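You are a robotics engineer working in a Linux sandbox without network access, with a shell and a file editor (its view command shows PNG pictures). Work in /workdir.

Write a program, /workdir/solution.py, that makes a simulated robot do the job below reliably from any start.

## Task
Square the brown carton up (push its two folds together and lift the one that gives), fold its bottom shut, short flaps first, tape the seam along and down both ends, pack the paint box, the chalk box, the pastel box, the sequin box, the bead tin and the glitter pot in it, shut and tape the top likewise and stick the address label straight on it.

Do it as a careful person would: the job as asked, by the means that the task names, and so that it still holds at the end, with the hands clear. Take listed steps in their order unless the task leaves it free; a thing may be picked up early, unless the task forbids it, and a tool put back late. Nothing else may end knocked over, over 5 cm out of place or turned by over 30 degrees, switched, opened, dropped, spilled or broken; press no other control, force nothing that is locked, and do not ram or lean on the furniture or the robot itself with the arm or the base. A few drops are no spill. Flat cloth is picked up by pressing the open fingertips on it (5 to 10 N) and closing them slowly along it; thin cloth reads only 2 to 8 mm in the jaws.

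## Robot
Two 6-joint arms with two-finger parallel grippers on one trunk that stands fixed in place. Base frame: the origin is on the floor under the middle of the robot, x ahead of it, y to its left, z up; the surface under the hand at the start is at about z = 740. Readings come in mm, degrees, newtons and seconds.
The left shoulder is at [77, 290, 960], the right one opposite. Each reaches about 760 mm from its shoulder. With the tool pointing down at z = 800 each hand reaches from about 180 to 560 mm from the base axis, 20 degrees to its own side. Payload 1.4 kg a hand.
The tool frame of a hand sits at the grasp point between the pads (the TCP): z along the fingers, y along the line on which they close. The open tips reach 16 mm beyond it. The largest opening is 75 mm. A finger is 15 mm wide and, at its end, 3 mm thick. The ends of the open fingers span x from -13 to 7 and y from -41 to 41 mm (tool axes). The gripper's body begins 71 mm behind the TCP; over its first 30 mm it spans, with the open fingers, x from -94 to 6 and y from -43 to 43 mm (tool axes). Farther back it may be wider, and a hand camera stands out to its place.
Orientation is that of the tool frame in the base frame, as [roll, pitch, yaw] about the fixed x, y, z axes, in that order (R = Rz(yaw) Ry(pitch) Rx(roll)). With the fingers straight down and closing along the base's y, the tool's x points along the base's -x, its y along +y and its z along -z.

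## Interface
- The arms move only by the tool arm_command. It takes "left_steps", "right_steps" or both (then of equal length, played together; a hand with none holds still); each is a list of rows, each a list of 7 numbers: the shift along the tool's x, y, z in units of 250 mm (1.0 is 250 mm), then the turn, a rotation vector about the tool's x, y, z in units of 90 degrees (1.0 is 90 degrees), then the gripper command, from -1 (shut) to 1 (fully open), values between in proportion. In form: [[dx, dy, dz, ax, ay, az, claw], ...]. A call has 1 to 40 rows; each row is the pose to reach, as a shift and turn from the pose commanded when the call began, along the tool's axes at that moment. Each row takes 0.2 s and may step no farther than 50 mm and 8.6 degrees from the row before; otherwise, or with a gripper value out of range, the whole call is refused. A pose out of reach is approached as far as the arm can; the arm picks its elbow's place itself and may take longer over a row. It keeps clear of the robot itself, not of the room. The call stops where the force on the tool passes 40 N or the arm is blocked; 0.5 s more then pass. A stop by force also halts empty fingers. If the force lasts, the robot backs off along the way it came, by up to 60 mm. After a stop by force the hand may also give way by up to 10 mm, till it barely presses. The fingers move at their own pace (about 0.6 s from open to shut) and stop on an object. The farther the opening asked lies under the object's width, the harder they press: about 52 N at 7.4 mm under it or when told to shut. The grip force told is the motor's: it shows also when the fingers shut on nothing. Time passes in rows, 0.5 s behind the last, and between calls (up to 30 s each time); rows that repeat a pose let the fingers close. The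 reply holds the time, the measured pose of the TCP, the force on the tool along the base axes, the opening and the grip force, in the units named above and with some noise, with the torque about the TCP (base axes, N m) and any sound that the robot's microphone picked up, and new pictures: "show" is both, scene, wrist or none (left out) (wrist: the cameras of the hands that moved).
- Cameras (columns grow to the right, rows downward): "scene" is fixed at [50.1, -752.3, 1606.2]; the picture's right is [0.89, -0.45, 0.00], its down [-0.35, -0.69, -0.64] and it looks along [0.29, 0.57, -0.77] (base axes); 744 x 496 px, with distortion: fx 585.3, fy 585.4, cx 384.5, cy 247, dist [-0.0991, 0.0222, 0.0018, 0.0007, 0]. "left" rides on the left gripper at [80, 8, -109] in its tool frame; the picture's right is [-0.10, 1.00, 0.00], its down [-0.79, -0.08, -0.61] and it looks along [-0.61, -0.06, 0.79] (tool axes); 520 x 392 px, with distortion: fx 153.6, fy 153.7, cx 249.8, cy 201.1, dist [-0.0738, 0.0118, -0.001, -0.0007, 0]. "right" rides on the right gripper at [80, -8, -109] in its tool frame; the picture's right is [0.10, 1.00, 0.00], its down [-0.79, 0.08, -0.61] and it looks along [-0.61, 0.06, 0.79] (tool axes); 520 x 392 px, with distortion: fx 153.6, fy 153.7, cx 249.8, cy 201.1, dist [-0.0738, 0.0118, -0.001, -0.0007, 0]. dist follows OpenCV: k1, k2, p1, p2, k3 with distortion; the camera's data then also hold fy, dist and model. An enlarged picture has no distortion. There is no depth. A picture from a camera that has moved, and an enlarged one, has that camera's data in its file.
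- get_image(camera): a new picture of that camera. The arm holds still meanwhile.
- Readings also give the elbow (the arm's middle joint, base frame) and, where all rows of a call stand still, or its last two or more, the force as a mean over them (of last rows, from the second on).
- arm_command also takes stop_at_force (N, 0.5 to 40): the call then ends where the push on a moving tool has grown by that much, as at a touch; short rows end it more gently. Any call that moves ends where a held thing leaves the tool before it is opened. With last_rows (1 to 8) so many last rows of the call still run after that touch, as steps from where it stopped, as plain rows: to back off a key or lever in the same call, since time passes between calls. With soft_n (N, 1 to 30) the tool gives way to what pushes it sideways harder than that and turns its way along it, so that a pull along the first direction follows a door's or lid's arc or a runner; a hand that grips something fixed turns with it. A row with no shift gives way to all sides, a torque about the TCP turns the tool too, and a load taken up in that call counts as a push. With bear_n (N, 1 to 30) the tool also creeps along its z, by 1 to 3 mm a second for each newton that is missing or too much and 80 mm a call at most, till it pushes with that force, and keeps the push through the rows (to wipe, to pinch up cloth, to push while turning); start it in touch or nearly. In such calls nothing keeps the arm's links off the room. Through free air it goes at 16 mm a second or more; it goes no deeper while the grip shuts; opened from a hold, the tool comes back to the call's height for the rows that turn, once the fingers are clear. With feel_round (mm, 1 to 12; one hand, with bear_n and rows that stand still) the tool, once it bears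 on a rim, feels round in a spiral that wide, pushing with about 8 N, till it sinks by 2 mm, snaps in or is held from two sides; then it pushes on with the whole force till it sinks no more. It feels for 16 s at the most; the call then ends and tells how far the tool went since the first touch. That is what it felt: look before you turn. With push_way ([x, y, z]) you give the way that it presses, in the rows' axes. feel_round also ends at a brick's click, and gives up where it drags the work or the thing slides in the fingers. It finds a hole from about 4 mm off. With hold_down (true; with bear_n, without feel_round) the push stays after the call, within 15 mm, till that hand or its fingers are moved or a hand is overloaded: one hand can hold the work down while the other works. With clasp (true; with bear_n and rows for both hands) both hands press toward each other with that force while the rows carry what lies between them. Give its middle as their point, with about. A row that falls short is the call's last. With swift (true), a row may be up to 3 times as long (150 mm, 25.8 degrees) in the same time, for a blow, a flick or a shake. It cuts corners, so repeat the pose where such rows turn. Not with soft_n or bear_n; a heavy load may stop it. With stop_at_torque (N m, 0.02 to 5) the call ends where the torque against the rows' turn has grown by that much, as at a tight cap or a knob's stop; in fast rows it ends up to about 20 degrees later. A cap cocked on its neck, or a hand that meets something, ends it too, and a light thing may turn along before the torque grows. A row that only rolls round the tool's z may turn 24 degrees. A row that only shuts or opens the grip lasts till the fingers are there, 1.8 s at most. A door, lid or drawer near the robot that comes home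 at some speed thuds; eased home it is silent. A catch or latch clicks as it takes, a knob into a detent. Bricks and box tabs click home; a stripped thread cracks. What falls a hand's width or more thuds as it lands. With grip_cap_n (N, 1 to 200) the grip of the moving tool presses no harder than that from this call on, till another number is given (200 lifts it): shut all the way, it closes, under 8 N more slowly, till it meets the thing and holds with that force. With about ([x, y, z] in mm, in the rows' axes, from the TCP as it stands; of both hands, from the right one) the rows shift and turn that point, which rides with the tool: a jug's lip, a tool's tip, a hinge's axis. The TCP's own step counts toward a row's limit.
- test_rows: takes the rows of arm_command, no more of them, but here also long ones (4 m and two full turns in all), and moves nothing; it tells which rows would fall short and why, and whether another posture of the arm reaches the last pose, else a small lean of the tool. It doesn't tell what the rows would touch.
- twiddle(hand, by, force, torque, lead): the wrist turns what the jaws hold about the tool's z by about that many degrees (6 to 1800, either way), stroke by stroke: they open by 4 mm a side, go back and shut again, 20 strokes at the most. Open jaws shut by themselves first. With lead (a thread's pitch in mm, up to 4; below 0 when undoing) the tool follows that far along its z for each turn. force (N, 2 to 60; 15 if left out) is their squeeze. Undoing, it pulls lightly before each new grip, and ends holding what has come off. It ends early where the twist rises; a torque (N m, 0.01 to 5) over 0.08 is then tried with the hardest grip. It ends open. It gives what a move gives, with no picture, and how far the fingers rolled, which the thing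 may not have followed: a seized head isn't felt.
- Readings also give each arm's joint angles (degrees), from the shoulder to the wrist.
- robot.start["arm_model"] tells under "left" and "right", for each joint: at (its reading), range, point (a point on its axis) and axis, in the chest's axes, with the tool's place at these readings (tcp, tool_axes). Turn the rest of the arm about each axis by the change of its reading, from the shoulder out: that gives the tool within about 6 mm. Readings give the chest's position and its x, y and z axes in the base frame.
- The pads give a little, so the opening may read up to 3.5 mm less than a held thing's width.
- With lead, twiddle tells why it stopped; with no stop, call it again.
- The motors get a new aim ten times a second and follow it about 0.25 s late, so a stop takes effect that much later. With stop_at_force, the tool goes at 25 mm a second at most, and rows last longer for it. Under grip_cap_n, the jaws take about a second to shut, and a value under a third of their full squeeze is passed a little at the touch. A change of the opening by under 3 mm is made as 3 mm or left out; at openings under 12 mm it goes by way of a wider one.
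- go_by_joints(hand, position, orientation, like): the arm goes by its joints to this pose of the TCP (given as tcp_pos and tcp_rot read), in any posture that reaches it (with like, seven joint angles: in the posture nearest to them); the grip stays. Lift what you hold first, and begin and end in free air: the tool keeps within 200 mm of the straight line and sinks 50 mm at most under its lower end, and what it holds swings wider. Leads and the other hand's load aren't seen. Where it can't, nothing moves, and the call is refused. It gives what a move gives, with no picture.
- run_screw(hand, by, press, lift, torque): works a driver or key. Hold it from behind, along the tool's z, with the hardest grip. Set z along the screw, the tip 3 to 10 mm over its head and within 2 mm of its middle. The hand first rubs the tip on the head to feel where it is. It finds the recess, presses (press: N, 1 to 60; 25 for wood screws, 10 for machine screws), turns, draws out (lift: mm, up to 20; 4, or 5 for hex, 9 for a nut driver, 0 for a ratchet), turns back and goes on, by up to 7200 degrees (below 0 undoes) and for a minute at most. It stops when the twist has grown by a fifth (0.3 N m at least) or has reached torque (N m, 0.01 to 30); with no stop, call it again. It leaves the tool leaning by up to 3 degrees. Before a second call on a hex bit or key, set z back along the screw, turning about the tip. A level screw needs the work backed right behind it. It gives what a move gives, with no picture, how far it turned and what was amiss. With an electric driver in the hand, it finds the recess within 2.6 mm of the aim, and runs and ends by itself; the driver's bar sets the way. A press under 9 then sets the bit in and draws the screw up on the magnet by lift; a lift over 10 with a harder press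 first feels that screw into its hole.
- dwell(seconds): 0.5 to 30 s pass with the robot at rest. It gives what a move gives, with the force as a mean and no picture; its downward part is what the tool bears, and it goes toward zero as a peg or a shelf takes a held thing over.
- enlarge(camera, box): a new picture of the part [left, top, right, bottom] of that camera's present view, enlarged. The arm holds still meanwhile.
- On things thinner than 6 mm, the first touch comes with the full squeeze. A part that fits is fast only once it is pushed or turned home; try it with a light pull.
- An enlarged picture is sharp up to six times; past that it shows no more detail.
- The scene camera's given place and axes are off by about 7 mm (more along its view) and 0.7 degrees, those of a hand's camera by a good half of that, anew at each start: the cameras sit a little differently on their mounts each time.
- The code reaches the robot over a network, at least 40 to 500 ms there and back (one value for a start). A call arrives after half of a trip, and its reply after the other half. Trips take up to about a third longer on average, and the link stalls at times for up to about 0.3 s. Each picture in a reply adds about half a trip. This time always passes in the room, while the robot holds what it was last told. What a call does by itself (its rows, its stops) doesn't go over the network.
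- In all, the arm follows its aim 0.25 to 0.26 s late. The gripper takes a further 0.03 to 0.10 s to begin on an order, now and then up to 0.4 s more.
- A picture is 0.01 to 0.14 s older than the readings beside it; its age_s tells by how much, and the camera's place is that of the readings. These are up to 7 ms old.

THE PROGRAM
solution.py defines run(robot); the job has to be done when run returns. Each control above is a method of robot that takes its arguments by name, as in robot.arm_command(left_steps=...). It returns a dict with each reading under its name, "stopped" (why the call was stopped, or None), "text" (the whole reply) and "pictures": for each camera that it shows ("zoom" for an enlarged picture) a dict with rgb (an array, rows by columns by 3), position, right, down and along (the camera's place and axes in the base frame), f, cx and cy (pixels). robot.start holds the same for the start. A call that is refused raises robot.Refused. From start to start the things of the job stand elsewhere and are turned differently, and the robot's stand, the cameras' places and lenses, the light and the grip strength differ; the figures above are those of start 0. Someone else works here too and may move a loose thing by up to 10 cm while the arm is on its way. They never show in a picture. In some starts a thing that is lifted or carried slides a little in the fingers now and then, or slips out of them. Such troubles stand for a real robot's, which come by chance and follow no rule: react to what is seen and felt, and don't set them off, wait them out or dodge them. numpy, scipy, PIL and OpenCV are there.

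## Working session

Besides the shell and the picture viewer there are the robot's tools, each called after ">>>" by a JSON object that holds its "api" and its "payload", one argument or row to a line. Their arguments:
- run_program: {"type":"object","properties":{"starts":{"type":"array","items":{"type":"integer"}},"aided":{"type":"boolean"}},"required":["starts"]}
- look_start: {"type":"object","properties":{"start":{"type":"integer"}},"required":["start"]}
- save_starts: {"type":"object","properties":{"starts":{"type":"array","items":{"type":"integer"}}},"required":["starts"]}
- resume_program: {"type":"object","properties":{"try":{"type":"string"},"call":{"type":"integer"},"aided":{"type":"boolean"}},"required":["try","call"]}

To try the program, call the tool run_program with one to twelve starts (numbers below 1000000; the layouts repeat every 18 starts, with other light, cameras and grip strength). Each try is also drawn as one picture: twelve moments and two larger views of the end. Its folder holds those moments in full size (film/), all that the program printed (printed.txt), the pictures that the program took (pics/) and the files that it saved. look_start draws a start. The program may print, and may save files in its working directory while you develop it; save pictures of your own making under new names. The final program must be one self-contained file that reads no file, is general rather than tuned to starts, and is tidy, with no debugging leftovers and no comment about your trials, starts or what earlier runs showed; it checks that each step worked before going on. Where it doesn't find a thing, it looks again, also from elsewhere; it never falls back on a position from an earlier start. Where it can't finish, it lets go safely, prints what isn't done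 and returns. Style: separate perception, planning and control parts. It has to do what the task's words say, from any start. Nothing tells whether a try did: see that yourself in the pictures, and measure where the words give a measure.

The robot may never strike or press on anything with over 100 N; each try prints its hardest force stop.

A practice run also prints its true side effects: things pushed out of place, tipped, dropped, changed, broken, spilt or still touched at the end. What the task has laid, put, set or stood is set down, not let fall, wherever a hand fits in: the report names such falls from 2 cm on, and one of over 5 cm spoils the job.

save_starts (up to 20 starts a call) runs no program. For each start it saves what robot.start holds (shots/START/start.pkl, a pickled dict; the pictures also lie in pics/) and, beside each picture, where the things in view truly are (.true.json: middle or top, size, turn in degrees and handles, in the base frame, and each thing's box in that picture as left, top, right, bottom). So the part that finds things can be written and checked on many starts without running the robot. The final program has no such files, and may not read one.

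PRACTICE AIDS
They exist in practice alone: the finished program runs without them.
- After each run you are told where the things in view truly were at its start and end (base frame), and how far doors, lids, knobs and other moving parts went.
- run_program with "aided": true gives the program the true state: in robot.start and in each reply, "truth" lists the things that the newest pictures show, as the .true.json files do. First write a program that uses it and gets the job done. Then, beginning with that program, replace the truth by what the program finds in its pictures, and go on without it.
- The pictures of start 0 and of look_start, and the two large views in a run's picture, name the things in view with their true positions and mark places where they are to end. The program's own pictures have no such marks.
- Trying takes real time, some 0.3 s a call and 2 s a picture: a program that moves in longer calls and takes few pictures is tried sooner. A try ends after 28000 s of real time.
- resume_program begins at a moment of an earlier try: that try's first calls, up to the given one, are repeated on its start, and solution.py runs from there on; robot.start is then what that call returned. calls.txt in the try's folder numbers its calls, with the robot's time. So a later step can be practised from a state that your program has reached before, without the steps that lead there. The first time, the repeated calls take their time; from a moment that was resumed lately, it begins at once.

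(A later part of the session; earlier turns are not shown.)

>>> {"api": "run_program", "payload": {
  "starts": [18,19,20,21,22,23,25,26,32,33,34,35],
  "aided": true
}}

```text
start 18: the program ran to its end; ended at 1782 s after 688 calls; force stops 0; side effects: none; picture: runs/086_start18/film.png
truly, at the start (base frame, mm): brown carton middle [262.0, -102.0, 742.0], turned -89.0 degrees; paint box middle [388.0, 121.0, 754.0], turned -3.0 degrees; brown carton inside top [218.0, -103.0, 828.0], turned -89.0 degrees; chalk box middle [224.0, 132.0, 751.0], turned 129.0 degrees; pastel box middle [233.0, 252.0, 750.0], turned 140.0 degrees; sequin box middle [472.0, 220.0, 752.0], turned -160.0 degrees; bead tin middle [609.0, 114.0, 752.0], turned 107.0 degrees; glitter pot middle [499.0, 135.0, 756.0], turned 63.0 degrees; address label middle [602.0, -460.0, 815.0], turned -83.0 degrees; brown carton left wall middle [261.0, -67.0, 749.0], turned to 2.0 degrees (shut 90.0, open 0.0); brown carton back wall middle [266.0, -272.0, 752.0], turned to 178.0 degrees (shut 90.0, open 0.0); brown carton front top flap middle [356.0, -100.0, 742.0], turned to 0.0 degrees (shut 90.0, open 0.0); brown carton left top flap middle [351.0, -65.0, 749.0], turned to 0.0 degrees (shut 90.0, open 0.0); brown carton back top flap middle [360.0, -270.0, 752.0], turned to 0.0 degrees (shut 90.0, open 0.0); brown carton front bottom flap middle [168.0, -105.0, 742.0], turned to 0.0 degrees (shut 90.0, open 0.0); brown carton left bottom flap middle [171.0, -69.0, 749.0], turned to 0.0 degrees (shut 90.0, open 0.0)
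truly, at the end (base frame, mm): brown carton middle [327.0, -177.0, 876.0], turned -45.0 degrees; paint box middle [388.0, 121.0, 754.0], turned -3.0 degrees; brown carton inside top [388.0, -115.0, 921.0], turned -45.0 degrees; chalk box middle [224.0, 132.0, 751.0], turned 129.0 degrees; pastel box middle [233.0, 252.0, 750.0], turned 140.0 degrees; sequin box middle [472.0, 220.0, 752.0], turned -160.0 degrees; bead tin middle [609.0, 114.0, 752.0], turned 107.0 degrees; glitter pot middle [499.0, 135.0, 756.0], turned 63.0 degrees; address label middle [602.0, -460.0, 815.0], turned -83.0 degrees; brown carton front bottom flap middle [357.0, -146.0, 927.0], turned to 90.2 degrees (shut 90.0, open 0.0); brown carton right bottom flap middle [445.0, -171.0, 923.0], turned to 90.2 degrees (shut 90.0, open 0.0); brown carton back bottom flap middle [421.0, -87.0, 927.0], turned to 90.3 degrees (shut 90.0, open 0.0); brown carton left bottom flap middle [333.0, -62.0, 923.0], turned to 90.1 degrees (shut 90.0, open 0.0); brown carton right wall middle [476.0, -202.0, 876.0], turned to 88.9 degrees (shut 90.0, open 0.0); brown carton left wall middle [302.0, -31.0, 876.0], turned to 88.9 degrees (shut 90.0, open 0.0); brown carton back wall middle [451.0, -56.0, 876.0], turned to 91.1 degrees (shut 90.0, open 0.0)
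truly, parts that move: brown carton left wall turns from 90 (shut) to 0 (open) degrees: 2 at the start, 2 to 102.7 on the way, 88.9 at the end; brown carton back wall turns from 90 (shut) to 0 (open) degrees: 178 at the start, 45 to 178 on the way, 91.1 at the end; brown carton front top flap turns from 90 (shut) to 0 (open) degrees: 0 at the start, 0 to 1.3 on the way, -0 at the end; brown carton left top flap turns from 90 (shut) to 0 (open) degrees: 0 at the start, 0 to 5 on the way, 0.6 at the end; brown carton back top flap turns from 90 (shut) to 0 (open) degrees: 0 at the start, 0 to 0.4 on the way, 0.4 at the end; brown carton front bottom flap turns from 90 (shut) to 0 (open) degrees: 0 at the start, 0 to 90.3 on the way, 90.2 at the end; brown carton left bottom flap turns from 90 (shut) to 0 (open) degrees: 0 at the start, 0 to 144.2 on the way, 90.1 at the end; brown carton right top flap turns from 90 (shut) to 0 (open) degrees: -0 at the start, -0.1 to -0 on the way, -0.1 at the end
Trying to tape the bottom: the tape does not run along the whole seam and down both ends
Trying to tape the bottom: the tape does not run along the whole seam and down both ends
Trying to tape the bottom: the tape does not run along the whole seam and down both ends
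Trying to tape the bottom: the tape does not run along the whole seam and down both ends

start 19: the program ran to its end; ended at 1387 s after 626 calls; force stops 0; side effects: none; picture: runs/086_start19/film.png
truly, at the start (base frame, mm): brown carton middle [397.0, -84.0, 742.0], turned -95.0 degrees; paint box middle [375.0, 103.0, 754.0], turned 100.0 degrees; brown carton inside top [352.0, -80.0, 829.0], turned -95.0 degrees; chalk box middle [485.0, 208.0, 751.0], turned 10.0 degrees; pastel box middle [291.0, 223.0, 750.0], turned 163.0 degrees; sequin box middle [646.0, 139.0, 752.0], turned 13.0 degrees; bead tin middle [484.0, 107.0, 752.0], turned -22.0 degrees; glitter pot middle [263.0, 132.0, 756.0], turned 42.0 degrees; address label middle [643.0, -438.0, 815.0], turned -98.0 degrees; wooden gift tray middle [299.0, 480.0, 755.0], turned -90.0 degrees; round tape measure middle [344.0, 658.0, 752.0], turned 90.0 degrees; needle case middle [401.0, 658.0, 763.0], turned 90.0 degrees; button pot middle [460.0, 658.0, 763.0], turned 90.0 degrees; brown carton front bottom flap middle [303.0, -76.0, 742.0], turned to 0.0 degrees (shut 90.0, open 0.0); brown carton left bottom flap middle [310.0, -42.0, 749.0], turned to 0.0 degrees (shut 90.0, open 0.0); ribbon roll middle [170.0, 658.0, 753.0], turned 90.0 degrees
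truly, at the end (base frame, mm): brown carton middle [362.0, -178.0, 876.0], turned -44.0 degrees; paint box middle [374.0, 117.0, 754.0], turned 99.0 degrees; brown carton inside top [422.0, -116.0, 921.0], turned -44.0 degrees; chalk box middle [485.0, 208.0, 751.0], turned 10.0 degrees; pastel box middle [291.0, 223.0, 750.0], turned 163.0 degrees; sequin box middle [646.0, 139.0, 752.0], turned 13.0 degrees; bead tin middle [484.0, 107.0, 752.0], turned -22.0 degrees; glitter pot middle [263.0, 132.0, 756.0], turned 42.0 degrees; address label middle [643.0, -438.0, 815.0], turned -98.0 degrees; brown carton right bottom flap middle [480.0, -171.0, 923.0], turned to 90.4 degrees (shut 90.0, open 0.0); brown carton front bottom flap middle [392.0, -147.0, 927.0], turned to 90.2 degrees (shut 90.0, open 0.0); brown carton left bottom flap middle [366.0, -62.0, 923.0], turned to 90.6 degrees (shut 90.0, open 0.0); brown carton back bottom flap middle [454.0, -86.0, 927.0], turned to 90.3 degrees (shut 90.0, open 0.0); brown carton right wall middle [511.0, -201.0, 876.0], turned to 88.9 degrees (shut 90.0, open 0.0); brown carton left wall middle [336.0, -32.0, 876.0], turned to 88.9 degrees (shut 90.0, open 0.0); brown carton back wall middle [484.0, -55.0, 876.0], turned to 91.1 degrees (shut 90.0, open 0.0)
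truly, parts that move: brown carton front bottom flap turns from 90 (shut) to 0 (open) degrees: 0 at the start, -2.3 to 90.3 on the way, 90.2 at the end; brown carton left bottom flap turns from 90 (shut) to 0 (open) degrees: 0 at the start, 0 to 148.5 on the way, 90.6 at the end; brown carton back bottom flap turns from 90 (shut) to 0 (open) degrees: 0 at the start, -2.4 to 90.3 on the way, 90.3 at the end; brown carton left wall turns from 90 (shut) to 0 (open) degrees: 2 at the start, 2 to 101.2 on the way, 88.9 at the end; brown carton right bottom flap turns from 90 (shut) to 0 (open) degrees: -0 at the start, -0 to 144.4 on the way, 90.4 at the end; brown carton back wall turns from 90 (shut) to 0 (open) degrees: 178 at the start, 45 to 178 on the way, 91.1 at the end; brown carton left top flap turns from 90 (shut) to 0 (open) degrees: 0 at the start, 0 to 9.7 on the way, 0.6 at the end; brown carton back top flap turns from 90 (shut) to 0 (open) degrees: 0 at the start, 0 to 0.2 on the way, 0.2 at the end
Trying to tape the bottom: the tape does not run along the whole seam and down both ends
Trying to tape the bottom: the tape does not run along the whole seam and down both ends
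Trying to tape the bottom: the tape does not run along the whole seam and down both ends
Trying to tape the bottom: the tape does not run along the whole seam and down both ends

start 20: the program ran to its end; ended at 1466 s after 637 calls; force stops 0; side effects: none; picture: runs/086_start20/film.png
truly, at the start (base frame, mm): paint box middle [491.0, 204.0, 754.0], turned 76.0 degrees; brown carton inside top [339.0, 10.0, 828.0], turned -107.0 degrees; chalk box middle [339.0, 202.0, 751.0], turned -43.0 degrees; pastel box middle [363.0, 325.0, 750.0], turned -98.0 degrees; sequin box middle [547.0, 358.0, 752.0], turned -8.0 degrees; bead tin middle [655.0, 336.0, 752.0], turned -130.0 degrees; glitter pot middle [263.0, 344.0, 756.0], turned 101.0 degrees; address label middle [668.0, -367.0, 815.0], turned -80.0 degrees; brown carton front bottom flap middle [292.0, 24.0, 742.0], turned to 0.0 degrees (shut 90.0, open 0.0); brown carton back bottom flap middle [243.0, -139.0, 752.0], turned to 0.0 degrees (shut 90.0, open 0.0); brown carton left bottom flap middle [306.0, 57.0, 749.0], turned to 0.0 degrees (shut 90.0, open 0.0); brown carton back wall middle [333.0, -166.0, 752.0], turned to 178.0 degrees (shut 90.0, open 0.0); brown carton right bottom flap middle [237.0, -174.0, 745.0], turned to -0.0 degrees (shut 90.0, open 0.0); brown carton left wall middle [392.0, 31.0, 749.0], turned to 2.0 degrees (shut 90.0, open 0.0); brown carton right wall middle [323.0, -200.0, 745.0], turned to 2.0 degrees (shut 90.0, open 0.0); brown carton front top flap middle [472.0, -30.0, 742.0], turned to 0.0 degrees (shut 90.0, open 0.0)
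truly, at the end (base frame, mm): brown carton middle [373.0, -109.0, 876.0], turned -44.0 degrees; paint box middle [491.0, 204.0, 754.0], turned 76.0 degrees; brown carton inside top [433.0, -46.0, 921.0], turned -44.0 degrees; chalk box middle [339.0, 202.0, 751.0], turned -43.0 degrees; pastel box middle [363.0, 325.0, 750.0], turned -98.0 degrees; sequin box middle [547.0, 358.0, 752.0], turned -8.0 degrees; bead tin middle [655.0, 336.0, 752.0], turned -130.0 degrees; glitter pot middle [263.0, 344.0, 756.0], turned 101.0 degrees; address label middle [668.0, -367.0, 815.0], turned -80.0 degrees; brown carton front bottom flap middle [403.0, -78.0, 927.0], turned to 90.2 degrees (shut 90.0, open 0.0); brown carton right bottom flap middle [494.0, -102.0, 923.0], turned to 90.0 degrees (shut 90.0, open 0.0); brown carton back bottom flap middle [468.0, -19.0, 927.0], turned to 90.3 degrees (shut 90.0, open 0.0); brown carton left bottom flap middle [377.0, 5.0, 923.0], turned to 90.0 degrees (shut 90.0, open 0.0); brown carton right wall middle [524.0, -132.0, 876.0], turned to 87.8 degrees (shut 90.0, open 0.0); brown carton left wall middle [347.0, 36.0, 876.0], turned to 87.8 degrees (shut 90.0, open 0.0); brown carton back wall middle [498.0, 12.0, 876.0], turned to 92.2 degrees (shut 90.0, open 0.0)
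truly, parts that move: brown carton front bottom flap turns from 90 (shut) to 0 (open) degrees: 0 at the start, -1.3 to 90.3 on the way, 90.2 at the end; brown carton back bottom flap turns from 90 (shut) to 0 (open) degrees: 0 at the start, -1.4 to 90.3 on the way, 90.3 at the end; brown carton left bottom flap turns from 90 (shut) to 0 (open) degrees: 0 at the start, 0 to 146.1 on the way, 90 at the end; brown carton back wall turns from 90 (shut) to 0 (open) degrees: 178 at the start, 45 to 178 on the way, 92.2 at the end; brown carton right bottom flap turns from 90 (shut) to 0 (open) degrees: -0 at the start, -0 to 145.9 on the way, 90 at the end; brown carton left wall turns from 90 (shut) to 0 (open) degrees: 2 at the start, 2 to 105.6 on the way, 87.8 at the end; brown carton right wall turns from 90 (shut) to 0 (open) degrees: 2 at the start, 2 to 135 on the way, 87.8 at the end; brown carton front top flap turns from 90 (shut) to 0 (open) degrees: 0 at the start, 0 to 1.3 on the way, 1.3 at the end
Trying to find the things: the paint box was not found
Trying to tape the bottom: the tape does not run along the whole seam and down both ends
Trying to tape the bottom: the tape does not run along the whole seam and down both ends
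Trying to tape the bottom: the tape does not run along the whole seam and down both ends
Trying to tape the bottom: the tape does not run along the whole seam and down both ends

start 21: the program ran to its end; ended at 617 s after 292 calls; force stops 0; side effects: none; picture: runs/086_start21/film.png
truly, at the start (base frame, mm): brown carton middle [392.0, 69.0, 742.0], turned -82.0 degrees; paint box middle [536.0, 272.0, 754.0], turned 88.0 degrees; brown carton inside top [348.0, 63.0, 828.0], turned -82.0 degrees; chalk box middle [374.0, 247.0, 751.0], turned -2.0 degrees; pastel box middle [426.0, 363.0, 750.0], turned -40.0 degrees; sequin box middle [385.0, 454.0, 752.0], turned -22.0 degrees; bead tin middle [543.0, 376.0, 752.0], turned -118.0 degrees; glitter pot middle [692.0, 392.0, 756.0], turned -40.0 degrees; address label middle [711.0, -350.0, 815.0], turned -59.0 degrees; brown carton front bottom flap middle [299.0, 56.0, 742.0], turned to 0.0 degrees (shut 90.0, open 0.0); brown carton left bottom flap middle [298.0, 91.0, 749.0], turned to 0.0 degrees (shut 90.0, open 0.0); brown carton back bottom flap middle [323.0, -113.0, 752.0], turned to 0.0 degrees (shut 90.0, open 0.0); brown carton left wall middle [387.0, 104.0, 749.0], turned to 2.0 degrees (shut 90.0, open 0.0); brown carton back wall middle [416.0, -99.0, 752.0], turned to 178.0 degrees (shut 90.0, open 0.0); brown carton front top flap middle [485.0, 82.0, 742.0], turned to 0.0 degrees (shut 90.0, open 0.0); brown carton left top flap middle [476.0, 116.0, 749.0], turned to 0.0 degrees (shut 90.0, open 0.0)
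truly, at the end (base frame, mm): brown carton middle [379.0, 108.0, 742.0], turned -75.0 degrees; paint box middle [536.0, 272.0, 754.0], turned 88.0 degrees; brown carton inside top [335.0, 96.0, 828.0], turned -75.0 degrees; chalk box middle [380.0, 272.0, 751.0], turned 1.0 degrees; pastel box middle [426.0, 363.0, 750.0], turned -40.0 degrees; sequin box middle [385.0, 454.0, 752.0], turned -22.0 degrees; bead tin middle [543.0, 376.0, 752.0], turned -118.0 degrees; glitter pot middle [692.0, 392.0, 756.0], turned -40.0 degrees; address label middle [711.0, -350.0, 815.0], turned -59.0 degrees; brown carton back bottom flap middle [327.0, -67.0, 812.0], turned to 0.0 degrees (shut 90.0, open 0.0); brown carton back wall middle [418.0, -43.0, 812.0], turned to 156.9 degrees (shut 90.0, open 0.0); brown carton right bottom flap middle [342.0, -107.0, 775.0], turned to -0.0 degrees (shut 90.0, open 0.0); brown carton left bottom flap middle [281.0, 126.0, 779.0], turned to 0.0 degrees (shut 90.0, open 0.0); brown carton left wall middle [368.0, 149.0, 779.0], turned to 23.1 degrees (shut 90.0, open 0.0); brown carton front bottom flap middle [288.0, 84.0, 742.0], turned to 0.1 degrees (shut 90.0, open 0.0); brown carton left top flap middle [455.0, 172.0, 779.0], turned to 0.0 degrees (shut 90.0, open 0.0)
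truly, parts that move: brown carton front bottom flap turns from 90 (shut) to 0 (open) degrees: 0 at the start, 0 to 0.1 on the way, 0.1 at the end; brown carton left bottom flap turns from 90 (shut) to 0 (open) degrees: 0 at the start, 0 to 0 on the way, 0 at the end; brown carton back bottom flap turns from 90 (shut) to 0 (open) degrees: 0 at the start, 0 to 0 on the way, 0 at the end; brown carton left wall turns from 90 (shut) to 0 (open) degrees: 2 at the start, 2 to 75.4 on the way, 23.1 at the end; brown carton back wall turns from 90 (shut) to 0 (open) degrees: 178 at the start, 104.6 to 178 on the way, 156.9 at the end; brown carton front top flap turns from 90 (shut) to 0 (open) degrees: 0 at the start, 0 to 0.1 on the way, 0.1 at the end; brown carton left top flap turns from 90 (shut) to 0 (open) degrees: 0 at the start, 0 to 0 on the way, 0 at the end; brown carton back top flap turns from 90 (shut) to 0 (open) degrees: 0 at the start, 0 to 0 on the way, 0 at the end
Trying to square the carton up: the left arm has no room to hold the left fold
Trying to square the carton up: the left arm has no room to hold the left fold
Trying to square the carton up: the left arm has no room to hold the left fold
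Trying to square the carton up: the left arm has no room to hold the left fold

start 22: the program ran to its end; ended at 1353 s after 628 calls; force stops 0; side effects: none; picture: runs/086_start22/film.png
truly, at the start (base frame, mm): brown carton middle [441.0, -60.0, 742.0], turned -110.0 degrees; paint box middle [465.0, 187.0, 754.0], turned 158.0 degrees; brown carton inside top [400.0, -45.0, 828.0], turned -110.0 degrees; chalk box middle [345.0, 187.0, 751.0], turned -102.0 degrees; pastel box middle [447.0, 299.0, 750.0], turned -51.0 degrees; sequin box middle [589.0, 113.0, 752.0], turned 129.0 degrees; bead tin middle [569.0, 217.0, 752.0], turned -116.0 degrees; glitter pot middle [677.0, 190.0, 756.0], turned 167.0 degrees; address label middle [681.0, -524.0, 815.0], turned -95.0 degrees; brown carton back bottom flap middle [294.0, -187.0, 752.0], turned to 0.0 degrees (shut 90.0, open 0.0); wooden gift tray middle [349.0, 480.0, 755.0], turned -90.0 degrees; brown carton right bottom flap middle [285.0, -221.0, 745.0], turned to -0.0 degrees (shut 90.0, open 0.0); brown carton back wall middle [382.0, -220.0, 752.0], turned to 178.0 degrees (shut 90.0, open 0.0); brown carton front bottom flap middle [353.0, -28.0, 742.0], turned to 0.0 degrees (shut 90.0, open 0.0); brown carton left bottom flap middle [369.0, 4.0, 749.0], turned to 0.0 degrees (shut 90.0, open 0.0); round tape measure middle [394.0, 658.0, 752.0], turned 90.0 degrees
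truly, at the end (base frame, mm): brown carton middle [368.0, -140.0, 876.0], turned -43.0 degrees; paint box middle [465.0, 187.0, 754.0], turned 158.0 degrees; brown carton inside top [427.0, -77.0, 921.0], turned -43.0 degrees; chalk box middle [345.0, 187.0, 751.0], turned -102.0 degrees; pastel box middle [447.0, 299.0, 750.0], turned -51.0 degrees; sequin box middle [589.0, 113.0, 752.0], turned 129.0 degrees; bead tin middle [569.0, 217.0, 752.0], turned -116.0 degrees; glitter pot middle [677.0, 190.0, 756.0], turned 167.0 degrees; address label middle [681.0, -524.0, 815.0], turned -95.0 degrees; brown carton front bottom flap middle [398.0, -109.0, 927.0], turned to 90.2 degrees (shut 90.0, open 0.0); brown carton right bottom flap middle [487.0, -131.0, 923.0], turned to 90.6 degrees (shut 90.0, open 0.0); brown carton back bottom flap middle [459.0, -47.0, 927.0], turned to 90.3 degrees (shut 90.0, open 0.0); brown carton left bottom flap middle [370.0, -25.0, 923.0], turned to 90.4 degrees (shut 90.0, open 0.0); brown carton right wall middle [518.0, -161.0, 876.0], turned to 89.0 degrees (shut 90.0, open 0.0); brown carton left wall middle [339.0, 5.0, 876.0], turned to 89.0 degrees (shut 90.0, open 0.0); brown carton back wall middle [489.0, -15.0, 876.0], turned to 91.0 degrees (shut 90.0, open 0.0)
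truly, parts that move: brown carton back bottom flap turns from 90 (shut) to 0 (open) degrees: 0 at the start, 0 to 90.3 on the way, 90.3 at the end; brown carton right bottom flap turns from 90 (shut) to 0 (open) degrees: -0 at the start, -0 to 146.9 on the way, 90.6 at the end; brown carton back wall turns from 90 (shut) to 0 (open) degrees: 178 at the start, 45 to 178 on the way, 91 at the end; brown carton front bottom flap turns from 90 (shut) to 0 (open) degrees: 0 at the start, -0.1 to 90.3 on the way, 90.2 at the end; brown carton left bottom flap turns from 90 (shut) to 0 (open) degrees: 0 at the start, 0 to 146.8 on the way, 90.4 at the end; brown carton right wall turns from 90 (shut) to 0 (open) degrees: 2 at the start, 2 to 135 on the way, 89 at the end; brown carton left wall turns from 90 (shut) to 0 (open) degrees: 2 at the start, 2 to 105.6 on the way, 89 at the end; brown carton back top flap turns from 90 (shut) to 0 (open) degrees: 0 at the start, 0 to 0 on the way, 0 at the end
Trying to tape the bottom: the tape does not run along the whole seam and down both ends
Trying to tape the bottom: the tape does not run along the whole seam and down both ends
Trying to tape the bottom: the tape does not run along the whole seam and down both ends
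Trying to tape the bottom: the tape does not run along the whole seam and down both ends

start 23: the program ran to its end; ended at 1595 s after 636 calls; force stops 0; side effects: none; picture: runs/086_start23/film.png
truly, at the start (base frame, mm): brown carton middle [363.0, 83.0, 742.0], turned -77.0 degrees; paint box middle [436.0, 311.0, 754.0], turned -36.0 degrees; brown carton inside top [320.0, 72.0, 828.0], turned -77.0 degrees; chalk box middle [295.0, 314.0, 751.0], turned -24.0 degrees; pastel box middle [286.0, 460.0, 750.0], turned 119.0 degrees; sequin box middle [571.0, 346.0, 752.0], turned 66.0 degrees; bead tin middle [640.0, 448.0, 752.0], turned 24.0 degrees; glitter pot middle [396.0, 424.0, 756.0], turned 9.0 degrees; address label middle [650.0, -284.0, 815.0], turned -123.0 degrees; brown carton front bottom flap middle [272.0, 61.0, 742.0], turned to 0.0 degrees (shut 90.0, open 0.0); brown carton left bottom flap middle [268.0, 96.0, 749.0], turned to 0.0 degrees (shut 90.0, open 0.0); brown carton back bottom flap middle [311.0, -104.0, 752.0], turned to 0.0 degrees (shut 90.0, open 0.0); brown carton left wall middle [355.0, 117.0, 749.0], turned to 2.0 degrees (shut 90.0, open 0.0); brown carton back wall middle [402.0, -83.0, 752.0], turned to 178.0 degrees (shut 90.0, open 0.0); brown carton left top flap middle [443.0, 138.0, 749.0], turned to 0.0 degrees (shut 90.0, open 0.0); brown carton front top flap middle [455.0, 104.0, 742.0], turned to 0.0 degrees (shut 90.0, open 0.0)
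truly, at the end (base frame, mm): brown carton middle [354.0, -88.0, 876.0], turned -44.0 degrees; paint box middle [436.0, 311.0, 754.0], turned -36.0 degrees; brown carton inside top [414.0, -25.0, 921.0], turned -44.0 degrees; chalk box middle [295.0, 314.0, 751.0], turned -24.0 degrees; pastel box middle [286.0, 460.0, 750.0], turned 119.0 degrees; sequin box middle [571.0, 346.0, 752.0], turned 66.0 degrees; bead tin middle [640.0, 448.0, 752.0], turned 24.0 degrees; glitter pot middle [396.0, 424.0, 756.0], turned 9.0 degrees; address label middle [650.0, -284.0, 815.0], turned -123.0 degrees; brown carton front bottom flap middle [384.0, -56.0, 927.0], turned to 90.2 degrees (shut 90.0, open 0.0); brown carton right bottom flap middle [474.0, -80.0, 923.0], turned to 90.3 degrees (shut 90.0, open 0.0); brown carton left bottom flap middle [358.0, 26.0, 923.0], turned to 90.0 degrees (shut 90.0, open 0.0); brown carton back bottom flap middle [449.0, 2.0, 927.0], turned to 90.3 degrees (shut 90.0, open 0.0); brown carton right wall middle [504.0, -111.0, 876.0], turned to 87.8 degrees (shut 90.0, open 0.0); brown carton left wall middle [328.0, 57.0, 876.0], turned to 87.8 degrees (shut 90.0, open 0.0); brown carton back wall middle [478.0, 33.0, 876.0], turned to 92.2 degrees (shut 90.0, open 0.0)
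truly, parts that move: brown carton front bottom flap turns from 90 (shut) to 0 (open) degrees: 0 at the start, -4.6 to 90.3 on the way, 90.2 at the end; brown carton left bottom flap turns from 90 (shut) to 0 (open) degrees: 0 at the start, 0 to 144.5 on the way, 90 at the end; brown carton back bottom flap turns from 90 (shut) to 0 (open) degrees: 0 at the start, -5.3 to 90.3 on the way, 90.3 at the end; brown carton left wall turns from 90 (shut) to 0 (open) degrees: 2 at the start, 2 to 104.2 on the way, 87.8 at the end; brown carton back wall turns from 90 (shut) to 0 (open) degrees: 178 at the start, 45 to 178 on the way, 92.2 at the end; brown carton left top flap turns from 90 (shut) to 0 (open) degrees: 0 at the start, 0 to 4.3 on the way, 0.5 at the end; brown carton front top flap turns from 90 (shut) to 0 (open) degrees: 0 at the start, -0.2 to 1.4 on the way, 0.8 at the end; brown carton back top flap turns from 90 (shut) to 0 (open) degrees: 0 at the start, 0 to 1.7 on the way, 0.8 at the end
Trying to tape the bottom: the tape does not run along the whole seam and down both ends
Trying to tape the bottom: the tape does not run along the whole seam and down both ends
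Trying to tape the bottom: the tape does not run along the whole seam and down both ends
Trying to tape the bottom: the tape does not run along the whole seam and down both ends

start 25: the program ran to its end; ended at 1468 s after 649 calls; force stops 0; side effects: none; picture: runs/086_start25/film.png
truly, at the start (base frame, mm): paint box middle [556.0, 174.0, 754.0], turned -70.0 degrees; brown carton inside top [425.0, -45.0, 828.0], turned -87.0 degrees; chalk box middle [367.0, 170.0, 751.0], turned -1.0 degrees; pastel box middle [470.0, 276.0, 750.0], turned 9.0 degrees; sequin box middle [727.0, 240.0, 752.0], turned -93.0 degrees; bead tin middle [591.0, 287.0, 752.0], turned -29.0 degrees; glitter pot middle [358.0, 301.0, 756.0], turned -168.0 degrees; address label middle [749.0, -414.0, 815.0], turned -75.0 degrees; brown carton front bottom flap middle [376.0, -47.0, 742.0], turned to 0.0 degrees (shut 90.0, open 0.0); brown carton back bottom flap middle [385.0, -217.0, 752.0], turned to 0.0 degrees (shut 90.0, open 0.0); brown carton left bottom flap middle [378.0, -12.0, 749.0], turned to 0.0 degrees (shut 90.0, open 0.0); brown carton right bottom flap middle [391.0, -252.0, 745.0], turned to -0.0 degrees (shut 90.0, open 0.0); brown carton left wall middle [468.0, -7.0, 749.0], turned to 2.0 degrees (shut 90.0, open 0.0); brown carton back wall middle [479.0, -212.0, 752.0], turned to 178.0 degrees (shut 90.0, open 0.0); brown carton right wall middle [481.0, -247.0, 745.0], turned to 2.0 degrees (shut 90.0, open 0.0); brown carton front top flap middle [564.0, -37.0, 742.0], turned to 0.0 degrees (shut 90.0, open 0.0)
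truly, at the end (base frame, mm): brown carton middle [370.0, -152.0, 876.0], turned -43.0 degrees; paint box middle [556.0, 174.0, 754.0], turned -70.0 degrees; brown carton inside top [429.0, -88.0, 921.0], turned -43.0 degrees; chalk box middle [367.0, 170.0, 751.0], turned -1.0 degrees; pastel box middle [470.0, 276.0, 750.0], turned 9.0 degrees; sequin box middle [727.0, 240.0, 752.0], turned -93.0 degrees; bead tin middle [591.0, 287.0, 752.0], turned -29.0 degrees; glitter pot middle [358.0, 301.0, 756.0], turned -168.0 degrees; address label middle [749.0, -414.0, 815.0], turned -75.0 degrees; brown carton right bottom flap middle [490.0, -143.0, 923.0], turned to 90.0 degrees (shut 90.0, open 0.0); brown carton front bottom flap middle [400.0, -120.0, 927.0], turned to 90.2 degrees (shut 90.0, open 0.0); brown carton left bottom flap middle [373.0, -38.0, 923.0], turned to 90.0 degrees (shut 90.0, open 0.0); brown carton back bottom flap middle [463.0, -60.0, 927.0], turned to 90.3 degrees (shut 90.0, open 0.0); brown carton right wall middle [521.0, -173.0, 876.0], turned to 87.9 degrees (shut 90.0, open 0.0); brown carton left wall middle [342.0, -7.0, 876.0], turned to 87.9 degrees (shut 90.0, open 0.0); brown carton back wall middle [493.0, -28.0, 876.0], turned to 92.1 degrees (shut 90.0, open 0.0)
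truly, parts that move: brown carton front bottom flap turns from 90 (shut) to 0 (open) degrees: 0 at the start, 0 to 90.3 on the way, 90.2 at the end; brown carton back bottom flap turns from 90 (shut) to 0 (open) degrees: 0 at the start, -0.1 to 90.3 on the way, 90.3 at the end; brown carton left bottom flap turns from 90 (shut) to 0 (open) degrees: 0 at the start, 0 to 146.3 on the way, 90 at the end; brown carton right bottom flap turns from 90 (shut) to 0 (open) degrees: -0 at the start, -0 to 146 on the way, 90 at the end; brown carton left wall turns from 90 (shut) to 0 (open) degrees: 2 at the start, 2 to 107.4 on the way, 87.9 at the end; brown carton back wall turns from 90 (shut) to 0 (open) degrees: 178 at the start, 45 to 178 on the way, 92.1 at the end; brown carton right wall turns from 90 (shut) to 0 (open) degrees: 2 at the start, 2 to 135 on the way, 87.9 at the end; brown carton front top flap turns from 90 (shut) to 0 (open) degrees: 0 at the start, 0 to 1.4 on the way, 0.6 at the end
Trying to tape the bottom: the tape does not run along the whole seam and down both ends
Trying to tape the bottom: the tape does not run along the whole seam and down both ends
Trying to tape the bottom: the tape does not run along the whole seam and down both ends
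Trying to tape the bottom: the tape does not run along the whole seam and down both ends

start 26: the program ran to its end; ended at 365 s after 165 calls; force stops 0; side effects: order carton is still touched; picture: runs/086_start26/film.png
truly, at the start (base frame, mm): paint box middle [500.0, 355.0, 754.0], turned 68.0 degrees; brown carton inside top [440.0, 50.0, 828.0], turned -79.0 degrees; chalk box middle [375.0, 247.0, 751.0], turned 169.0 degrees; pastel box middle [397.0, 373.0, 750.0], turned -131.0 degrees; sequin box middle [677.0, 294.0, 752.0], turned -21.0 degrees; bead tin middle [630.0, 412.0, 752.0], turned -94.0 degrees; glitter pot middle [584.0, 270.0, 756.0], turned 101.0 degrees; address label middle [723.0, -356.0, 815.0], turned -96.0 degrees; brown carton front bottom flap middle [391.0, 40.0, 742.0], turned to 0.0 degrees (shut 90.0, open 0.0); brown carton left bottom flap middle [388.0, 75.0, 749.0], turned to 0.0 degrees (shut 90.0, open 0.0); brown carton back bottom flap middle [423.0, -127.0, 752.0], turned to 0.0 degrees (shut 90.0, open 0.0); brown carton left wall middle [477.0, 92.0, 749.0], turned to 2.0 degrees (shut 90.0, open 0.0); brown carton back wall middle [515.0, -109.0, 752.0], turned to 178.0 degrees (shut 90.0, open 0.0); brown carton left top flap middle [565.0, 109.0, 749.0], turned to 0.0 degrees (shut 90.0, open 0.0); brown carton front top flap middle [575.0, 76.0, 742.0], turned to 0.0 degrees (shut 90.0, open 0.0); brown carton back top flap middle [607.0, -91.0, 752.0], turned to 0.0 degrees (shut 90.0, open 0.0)
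truly, at the end (base frame, mm): paint box middle [500.0, 355.0, 754.0], turned 68.0 degrees; brown carton inside top [436.0, 82.0, 829.0], turned -77.0 degrees; chalk box middle [375.0, 247.0, 751.0], turned 169.0 degrees; pastel box middle [397.0, 373.0, 750.0], turned -131.0 degrees; sequin box middle [677.0, 294.0, 752.0], turned -21.0 degrees; bead tin middle [630.0, 412.0, 752.0], turned -94.0 degrees; glitter pot middle [584.0, 270.0, 756.0], turned 101.0 degrees; address label middle [723.0, -356.0, 815.0], turned -96.0 degrees; brown carton left wall middle [472.0, 126.0, 749.0], turned to 2.0 degrees (shut 90.0, open 0.0); brown carton right wall middle [525.0, -108.0, 745.0], turned to 2.0 degrees (shut 90.0, open 0.0); brown carton left bottom flap middle [384.0, 106.0, 749.0], turned to 0.1 degrees (shut 90.0, open 0.0); brown carton back wall middle [517.0, -74.0, 752.0], turned to 178.0 degrees (shut 90.0, open 0.0); brown carton right bottom flap middle [437.0, -128.0, 745.0], turned to -0.1 degrees (shut 90.0, open 0.0); brown carton left top flap middle [560.0, 146.0, 749.0], turned to 0.1 degrees (shut 90.0, open 0.0); brown carton back bottom flap middle [426.0, -95.0, 751.0], turned to 0.1 degrees (shut 90.0, open 0.0); brown carton front bottom flap middle [388.0, 71.0, 742.0], turned to -0.0 degrees (shut 90.0, open 0.0)
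truly, parts that move: brown carton front bottom flap turns from 90 (shut) to 0 (open) degrees: 0 at the start, 0 to 0 on the way, -0 at the end; brown carton left bottom flap turns from 90 (shut) to 0 (open) degrees: 0 at the start, 0 to 0.1 on the way, 0.1 at the end; brown carton back bottom flap turns from 90 (shut) to 0 (open) degrees: 0 at the start, 0 to 0.1 on the way, 0.1 at the end; brown carton left wall turns from 90 (shut) to 0 (open) degrees: 2 at the start, 2 to 8.4 on the way, 2 at the end; brown carton back wall turns from 90 (shut) to 0 (open) degrees: 178 at the start, 171.6 to 178 on the way, 178 at the end; brown carton left top flap turns from 90 (shut) to 0 (open) degrees: 0 at the start, 0 to 0.1 on the way, 0.1 at the end; brown carton front top flap turns from 90 (shut) to 0 (open) degrees: 0 at the start, 0 to 0 on the way, -0 at the end; brown carton back top flap turns from 90 (shut) to 0 (open) degrees: 0 at the start, 0 to 0.1 on the way, 0.1 at the end
Trying to square the carton up: a move was stopped: stopped in row 6 (right hand): the arm was blocked; the commanded pose is now the measured one
Trying to square the carton up: a move was stopped: stopped in row 6 (right hand): the arm was blocked; the commanded pose is now the measured one
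Trying to square the carton up: a move was stopped: stopped in row 6 (right hand): the arm was blocked; the commanded pose is now the measured one
Trying to square the carton up: a move was stopped: stopped in row 6 (right hand): the arm was blocked; the commanded pose is now the measured one

start 32: the program ran to its end; ended at 1242 s after 478 calls; force stops 0; side effects: none; picture: runs/086_start32/film.png
truly, at the start (base frame, mm): brown carton middle [348.0, -80.0, 742.0], turned -90.0 degrees; paint box middle [408.0, 126.0, 754.0], turned 124.0 degrees; brown carton inside top [303.0, -80.0, 828.0], turned -90.0 degrees; chalk box middle [222.0, 117.0, 751.0], turned -20.0 degrees; pastel box middle [289.0, 243.0, 750.0], turned -47.0 degrees; sequin box middle [556.0, 249.0, 752.0], turned -107.0 degrees; bead tin middle [531.0, 148.0, 752.0], turned 17.0 degrees; glitter pot middle [480.0, 271.0, 756.0], turned -25.0 degrees; address label middle [603.0, -510.0, 815.0], turned -90.0 degrees; wooden gift tray middle [249.0, 480.0, 755.0], turned -90.0 degrees; brown carton left bottom flap middle [258.0, -45.0, 749.0], turned to 0.0 degrees (shut 90.0, open 0.0); brown carton front bottom flap middle [254.0, -80.0, 742.0], turned to 0.0 degrees (shut 90.0, open 0.0); round tape measure middle [294.0, 658.0, 752.0], turned 90.0 degrees; needle case middle [351.0, 658.0, 763.0], turned 90.0 degrees; brown carton left wall middle [348.0, -45.0, 749.0], turned to 2.0 degrees (shut 90.0, open 0.0); ribbon roll middle [120.0, 658.0, 753.0], turned 90.0 degrees
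truly, at the end (base frame, mm): brown carton middle [233.0, 36.0, 876.0], turned -55.0 degrees; paint box middle [409.0, 128.0, 754.0], turned 125.0 degrees; brown carton inside top [304.0, 86.0, 921.0], turned -55.0 degrees; chalk box middle [172.0, 201.0, 751.0], turned -18.0 degrees; pastel box middle [300.0, 260.0, 750.0], turned -28.0 degrees; sequin box middle [556.0, 249.0, 752.0], turned -107.0 degrees; bead tin middle [531.0, 148.0, 752.0], turned 17.0 degrees; glitter pot middle [480.0, 271.0, 756.0], turned -25.0 degrees; address label middle [603.0, -510.0, 815.0], turned -90.0 degrees; brown carton front bottom flap middle [268.0, 61.0, 927.0], turned to 90.1 degrees (shut 90.0, open 0.0); brown carton left bottom flap middle [259.0, 147.0, 923.0], turned to 90.3 degrees (shut 90.0, open 0.0); brown carton right bottom flap middle [353.0, 20.0, 923.0], turned to 90.1 degrees (shut 90.0, open 0.0); brown carton left wall middle [235.0, 183.0, 876.0], turned to 87.7 degrees (shut 90.0, open 0.0); brown carton back bottom flap middle [343.0, 106.0, 927.0], turned to 90.3 degrees (shut 90.0, open 0.0); brown carton right wall middle [376.0, -16.0, 876.0], turned to 87.7 degrees (shut 90.0, open 0.0); brown carton back wall middle [378.0, 131.0, 876.0], turned to 92.3 degrees (shut 90.0, open 0.0)
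truly, parts that move: brown carton left bottom flap turns from 90 (shut) to 0 (open) degrees: 0 at the start, 0 to 146.4 on the way, 90.3 at the end; brown carton front bottom flap turns from 90 (shut) to 0 (open) degrees: 0 at the start, -0.3 to 90.3 on the way, 90.1 at the end; brown carton left wall turns from 90 (shut) to 0 (open) degrees: 2 at the start, 2 to 106.7 on the way, 87.7 at the end; brown carton back bottom flap turns from 90 (shut) to 0 (open) degrees: 0 at the start, 0 to 90.3 on the way, 90.3 at the end; brown carton back wall turns from 90 (shut) to 0 (open) degrees: 178 at the start, 45 to 178 on the way, 92.3 at the end; brown carton left top flap turns from 90 (shut) to 0 (open) degrees: 0 at the start, 0 to 3.1 on the way, 1.3 at the end; brown carton front top flap turns from 90 (shut) to 0 (open) degrees: 0 at the start, 0 to 1.4 on the way, 1.4 at the end; brown carton back top flap turns from 90 (shut) to 0 (open) degrees: 0 at the start, 0 to 0 on the way, 0 at the end
Trying to tape the bottom: the tape does not run along the whole seam and down both ends
Trying to turn the carton over: the right arm has no room to clasp the carton
Trying to turn the carton over: the right arm has no room to clasp the carton
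Trying to turn the carton over: the right arm has no room to clasp the carton
Trying to turn the carton over: the right arm has no room to clasp the carton

start 33: the program ran to its end; ended at 1381 s after 551 calls; force stops 0; side effects: order carton back bottom is still touched; order carton front bottom is still touched; picture: runs/086_start33/film.png
truly, at the start (base frame, mm): brown carton middle [402.0, 7.0, 742.0], turned -93.0 degrees; paint box middle [505.0, 337.0, 754.0], turned -78.0 degrees; brown carton inside top [357.0, 10.0, 828.0], turned -93.0 degrees; chalk box middle [399.0, 219.0, 751.0], turned 22.0 degrees; pastel box middle [320.0, 392.0, 750.0], turned -50.0 degrees; sequin box middle [541.0, 222.0, 752.0], turned -72.0 degrees; bead tin middle [726.0, 271.0, 752.0], turned 151.0 degrees; glitter pot middle [419.0, 316.0, 756.0], turned -179.0 degrees; address label middle [663.0, -336.0, 815.0], turned -88.0 degrees; brown carton front bottom flap middle [308.0, 12.0, 742.0], turned to 0.0 degrees (shut 90.0, open 0.0); brown carton left bottom flap middle [314.0, 47.0, 749.0], turned to 0.0 degrees (shut 90.0, open 0.0); brown carton back bottom flap middle [299.0, -157.0, 752.0], turned to 0.0 degrees (shut 90.0, open 0.0); brown carton left wall middle [404.0, 42.0, 749.0], turned to 2.0 degrees (shut 90.0, open 0.0); brown carton right bottom flap middle [301.0, -193.0, 745.0], turned to -0.0 degrees (shut 90.0, open 0.0); brown carton back wall middle [393.0, -162.0, 752.0], turned to 178.0 degrees (shut 90.0, open 0.0); brown carton right wall middle [391.0, -198.0, 745.0], turned to 2.0 degrees (shut 90.0, open 0.0)
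truly, at the end (base frame, mm): brown carton middle [222.0, 91.0, 876.0], turned -61.0 degrees; paint box middle [505.0, 337.0, 754.0], turned -78.0 degrees; brown carton inside top [298.0, 133.0, 921.0], turned -61.0 degrees; chalk box middle [401.0, 220.0, 751.0], turned 23.0 degrees; pastel box middle [320.0, 392.0, 750.0], turned -50.0 degrees; sequin box middle [541.0, 222.0, 752.0], turned -72.0 degrees; bead tin middle [726.0, 271.0, 752.0], turned 151.0 degrees; glitter pot middle [419.0, 316.0, 756.0], turned -179.0 degrees; address label middle [663.0, -336.0, 815.0], turned -88.0 degrees; brown carton left bottom flap middle [260.0, 199.0, 923.0], turned to 90.2 degrees (shut 90.0, open 0.0); brown carton front bottom flap middle [260.0, 112.0, 927.0], turned to 90.0 degrees (shut 90.0, open 0.0); brown carton back bottom flap middle [338.0, 150.0, 927.0], turned to 90.3 degrees (shut 90.0, open 0.0); brown carton left wall middle [240.0, 237.0, 876.0], turned to 88.3 degrees (shut 90.0, open 0.0); brown carton right bottom flap middle [338.0, 63.0, 923.0], turned to 90.0 degrees (shut 90.0, open 0.0); brown carton back wall middle [376.0, 171.0, 876.0], turned to 91.7 degrees (shut 90.0, open 0.0); brown carton right wall middle [358.0, 24.0, 876.0], turned to 88.3 degrees (shut 90.0, open 0.0)
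truly, parts that move: brown carton front bottom flap turns from 90 (shut) to 0 (open) degrees: 0 at the start, -3.5 to 90.3 on the way, 90 at the end; brown carton left bottom flap turns from 90 (shut) to 0 (open) degrees: 0 at the start, 0 to 147.1 on the way, 90.2 at the end; brown carton back bottom flap turns from 90 (shut) to 0 (open) degrees: 0 at the start, -4.2 to 90.3 on the way, 90.3 at the end; brown carton left wall turns from 90 (shut) to 0 (open) degrees: 2 at the start, 2 to 101.1 on the way, 88.3 at the end; brown carton right bottom flap turns from 90 (shut) to 0 (open) degrees: -0 at the start, -0 to 147.5 on the way, 90 at the end; brown carton back wall turns from 90 (shut) to 0 (open) degrees: 178 at the start, 45 to 178 on the way, 91.7 at the end; brown carton right wall turns from 90 (shut) to 0 (open) degrees: 2 at the start, 2 to 135 on the way, 88.3 at the end; brown carton back top flap turns from 90 (shut) to 0 (open) degrees: 0 at the start, 0 to 0 on the way, 0 at the end
Trying to tape the bottom: the tape does not run along the whole seam and down both ends
Trying to tape the bottom: the tape does not run along the whole seam and down both ends
Trying to tape the bottom: the left arm has no room to press on the carton
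Trying to tape the bottom: the long flaps do not go down

start 34: the program ran to its end; ended at 314 s after 140 calls; force stops 0; side effects: none; picture: runs/086_start34/film.png
truly, at the start (base frame, mm): brown carton middle [397.0, 12.0, 742.0], turned -98.0 degrees; paint box middle [418.0, 191.0, 754.0], turned -6.0 degrees; brown carton inside top [352.0, 18.0, 828.0], turned -98.0 degrees; chalk box middle [450.0, 357.0, 751.0], turned 171.0 degrees; pastel box middle [329.0, 294.0, 750.0], turned -166.0 degrees; sequin box middle [528.0, 240.0, 752.0], turned -170.0 degrees; bead tin middle [557.0, 329.0, 752.0], turned 28.0 degrees; glitter pot middle [644.0, 314.0, 756.0], turned -148.0 degrees; address label middle [730.0, -405.0, 815.0], turned -105.0 degrees; brown carton front bottom flap middle [304.0, 24.0, 742.0], turned to 0.0 degrees (shut 90.0, open 0.0); brown carton left bottom flap middle [312.0, 59.0, 749.0], turned to 0.0 degrees (shut 90.0, open 0.0); brown carton back bottom flap middle [281.0, -144.0, 752.0], turned to 0.0 degrees (shut 90.0, open 0.0); brown carton left wall middle [401.0, 47.0, 749.0], turned to 2.0 degrees (shut 90.0, open 0.0); brown carton back wall middle [374.0, -157.0, 752.0], turned to 178.0 degrees (shut 90.0, open 0.0); wooden gift tray middle [349.0, 580.0, 755.0], turned -90.0 degrees; brown carton left top flap middle [490.0, 35.0, 749.0], turned to 0.0 degrees (shut 90.0, open 0.0)
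truly, at the end (base frame, mm): brown carton middle [392.0, 22.0, 742.0], turned -97.0 degrees; paint box middle [418.0, 191.0, 754.0], turned -6.0 degrees; brown carton inside top [347.0, 27.0, 828.0], turned -97.0 degrees; chalk box middle [450.0, 357.0, 751.0], turned 171.0 degrees; pastel box middle [329.0, 294.0, 750.0], turned -166.0 degrees; sequin box middle [528.0, 240.0, 752.0], turned -170.0 degrees; bead tin middle [557.0, 329.0, 752.0], turned 28.0 degrees; glitter pot middle [644.0, 314.0, 756.0], turned -148.0 degrees; address label middle [730.0, -405.0, 815.0], turned -105.0 degrees; brown carton back bottom flap middle [281.0, -122.0, 814.0], turned to 0.0 degrees (shut 90.0, open 0.0); brown carton back wall middle [374.0, -133.0, 814.0], turned to 156.3 degrees (shut 90.0, open 0.0); brown carton left bottom flap middle [307.0, 75.0, 780.0], turned to 0.0 degrees (shut 90.0, open 0.0); brown carton left wall middle [397.0, 65.0, 780.0], turned to 23.7 degrees (shut 90.0, open 0.0); brown carton right bottom flap middle [280.0, -165.0, 776.0], turned to -0.0 degrees (shut 90.0, open 0.0); brown carton right wall middle [369.0, -175.0, 776.0], turned to 23.7 degrees (shut 90.0, open 0.0); brown carton back top flap middle [467.0, -143.0, 814.0], turned to 0.0 degrees (shut 90.0, open 0.0)
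truly, parts that move: brown carton front bottom flap turns from 90 (shut) to 0 (open) degrees: 0 at the start, 0 to 0 on the way, 0 at the end; brown carton left bottom flap turns from 90 (shut) to 0 (open) degrees: 0 at the start, 0 to 0 on the way, 0 at the end; brown carton back bottom flap turns from 90 (shut) to 0 (open) degrees: 0 at the start, 0 to 0 on the way, 0 at the end; brown carton left wall turns from 90 (shut) to 0 (open) degrees: 2 at the start, 2 to 77.4 on the way, 23.7 at the end; brown carton back wall turns from 90 (shut) to 0 (open) degrees: 178 at the start, 102.7 to 178 on the way, 156.3 at the end; brown carton left top flap turns from 90 (shut) to 0 (open) degrees: 0 at the start, 0 to 0 on the way, 0 at the end; brown carton front top flap turns from 90 (shut) to 0 (open) degrees: 0 at the start, 0 to 0 on the way, 0 at the end; brown carton back top flap turns from 90 (shut) to 0 (open) degrees: 0 at the start, 0 to 0 on the way, 0 at the end
Trying to square the carton up: the left arm has no room to hold the left fold
Trying to square the carton up: the left arm has no room to hold the left fold
Trying to square the carton up: the left arm has no room to hold the left fold
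Trying to square the carton up: the left arm has no room to hold the left fold

start 35: the program ran to its end; ended at 1168 s after 488 calls; force stops 0; side effects: order carton back bottom is still touched; order carton front bottom is still touched; order gun is still touched; picture: runs/086_start35/film.png
truly, at the start (base frame, mm): brown carton middle [392.0, 101.0, 742.0], turned -71.0 degrees; paint box middle [492.0, 326.0, 754.0], turned -49.0 degrees; brown carton inside top [350.0, 86.0, 828.0], turned -71.0 degrees; chalk box middle [343.0, 329.0, 751.0], turned 4.0 degrees; pastel box middle [444.0, 476.0, 750.0], turned -137.0 degrees; sequin box middle [614.0, 420.0, 752.0], turned 68.0 degrees; bead tin middle [716.0, 414.0, 752.0], turned 134.0 degrees; glitter pot middle [330.0, 461.0, 756.0], turned 137.0 degrees; address label middle [691.0, -324.0, 815.0], turned -106.0 degrees; brown carton back bottom flap middle [360.0, -91.0, 752.0], turned to 0.0 degrees (shut 90.0, open 0.0); brown carton front bottom flap middle [304.0, 69.0, 742.0], turned to 0.0 degrees (shut 90.0, open 0.0); brown carton left bottom flap middle [296.0, 104.0, 749.0], turned to 0.0 degrees (shut 90.0, open 0.0); brown carton back wall middle [449.0, -60.0, 752.0], turned to 178.0 degrees (shut 90.0, open 0.0); brown carton left wall middle [380.0, 134.0, 749.0], turned to 2.0 degrees (shut 90.0, open 0.0); brown carton left top flap middle [465.0, 164.0, 749.0], turned to 0.0 degrees (shut 90.0, open 0.0); brown carton front top flap middle [481.0, 132.0, 742.0], turned to 0.0 degrees (shut 90.0, open 0.0)
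truly, at the end (base frame, mm): brown carton middle [264.0, 36.0, 876.0], turned -63.0 degrees; paint box middle [492.0, 326.0, 754.0], turned -49.0 degrees; brown carton inside top [342.0, 75.0, 921.0], turned -63.0 degrees; chalk box middle [343.0, 329.0, 751.0], turned 4.0 degrees; pastel box middle [444.0, 476.0, 750.0], turned -137.0 degrees; sequin box middle [614.0, 420.0, 752.0], turned 68.0 degrees; bead tin middle [716.0, 414.0, 752.0], turned 134.0 degrees; glitter pot middle [330.0, 461.0, 756.0], turned 137.0 degrees; address label middle [691.0, -324.0, 815.0], turned -106.0 degrees; brown carton left bottom flap middle [307.0, 142.0, 923.0], turned to 90.2 degrees (shut 90.0, open 0.0); brown carton front bottom flap middle [303.0, 55.0, 927.0], turned to 90.3 degrees (shut 90.0, open 0.0); brown carton back bottom flap middle [384.0, 89.0, 927.0], turned to 90.3 degrees (shut 90.0, open 0.0); red tape gun middle [290.0, -250.0, 855.0], turned 106.0 degrees; brown carton left wall middle [289.0, 181.0, 876.0], turned to 87.7 degrees (shut 90.0, open 0.0); brown carton right bottom flap middle [380.0, 2.0, 923.0], turned to 90.1 degrees (shut 90.0, open 0.0); brown carton back wall middle [422.0, 108.0, 876.0], turned to 92.3 degrees (shut 90.0, open 0.0)
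truly, parts that move: brown carton back bottom flap turns from 90 (shut) to 0 (open) degrees: 0 at the start, 0 to 90.3 on the way, 90.3 at the end; brown carton front bottom flap turns from 90 (shut) to 0 (open) degrees: 0 at the start, -0.1 to 90.3 on the way, 90.3 at the end; brown carton left bottom flap turns from 90 (shut) to 0 (open) degrees: 0 at the start, 0 to 145.4 on the way, 90.2 at the end; brown carton back wall turns from 90 (shut) to 0 (open) degrees: 178 at the start, 45 to 178 on the way, 92.3 at the end; brown carton left wall turns from 90 (shut) to 0 (open) degrees: 2 at the start, 2 to 107.7 on the way, 87.7 at the end; brown carton left top flap turns from 90 (shut) to 0 (open) degrees: 0 at the start, 0 to 0.4 on the way, 0.3 at the end; brown carton front top flap turns from 90 (shut) to 0 (open) degrees: 0 at the start, 0 to 1.8 on the way, 0.9 at the end; brown carton back top flap turns from 90 (shut) to 0 (open) degrees: 0 at the start, -2.5 to 0.8 on the way, -0.2 at the end
Trying to tape the bottom: the tape does not run along the whole seam and down both ends
Trying to tape the bottom: the left arm has no room to press on the carton
Trying to tape the bottom: the left arm has no room to press on the carton
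Trying to tape the bottom: the left arm has no room to press on the carton
```

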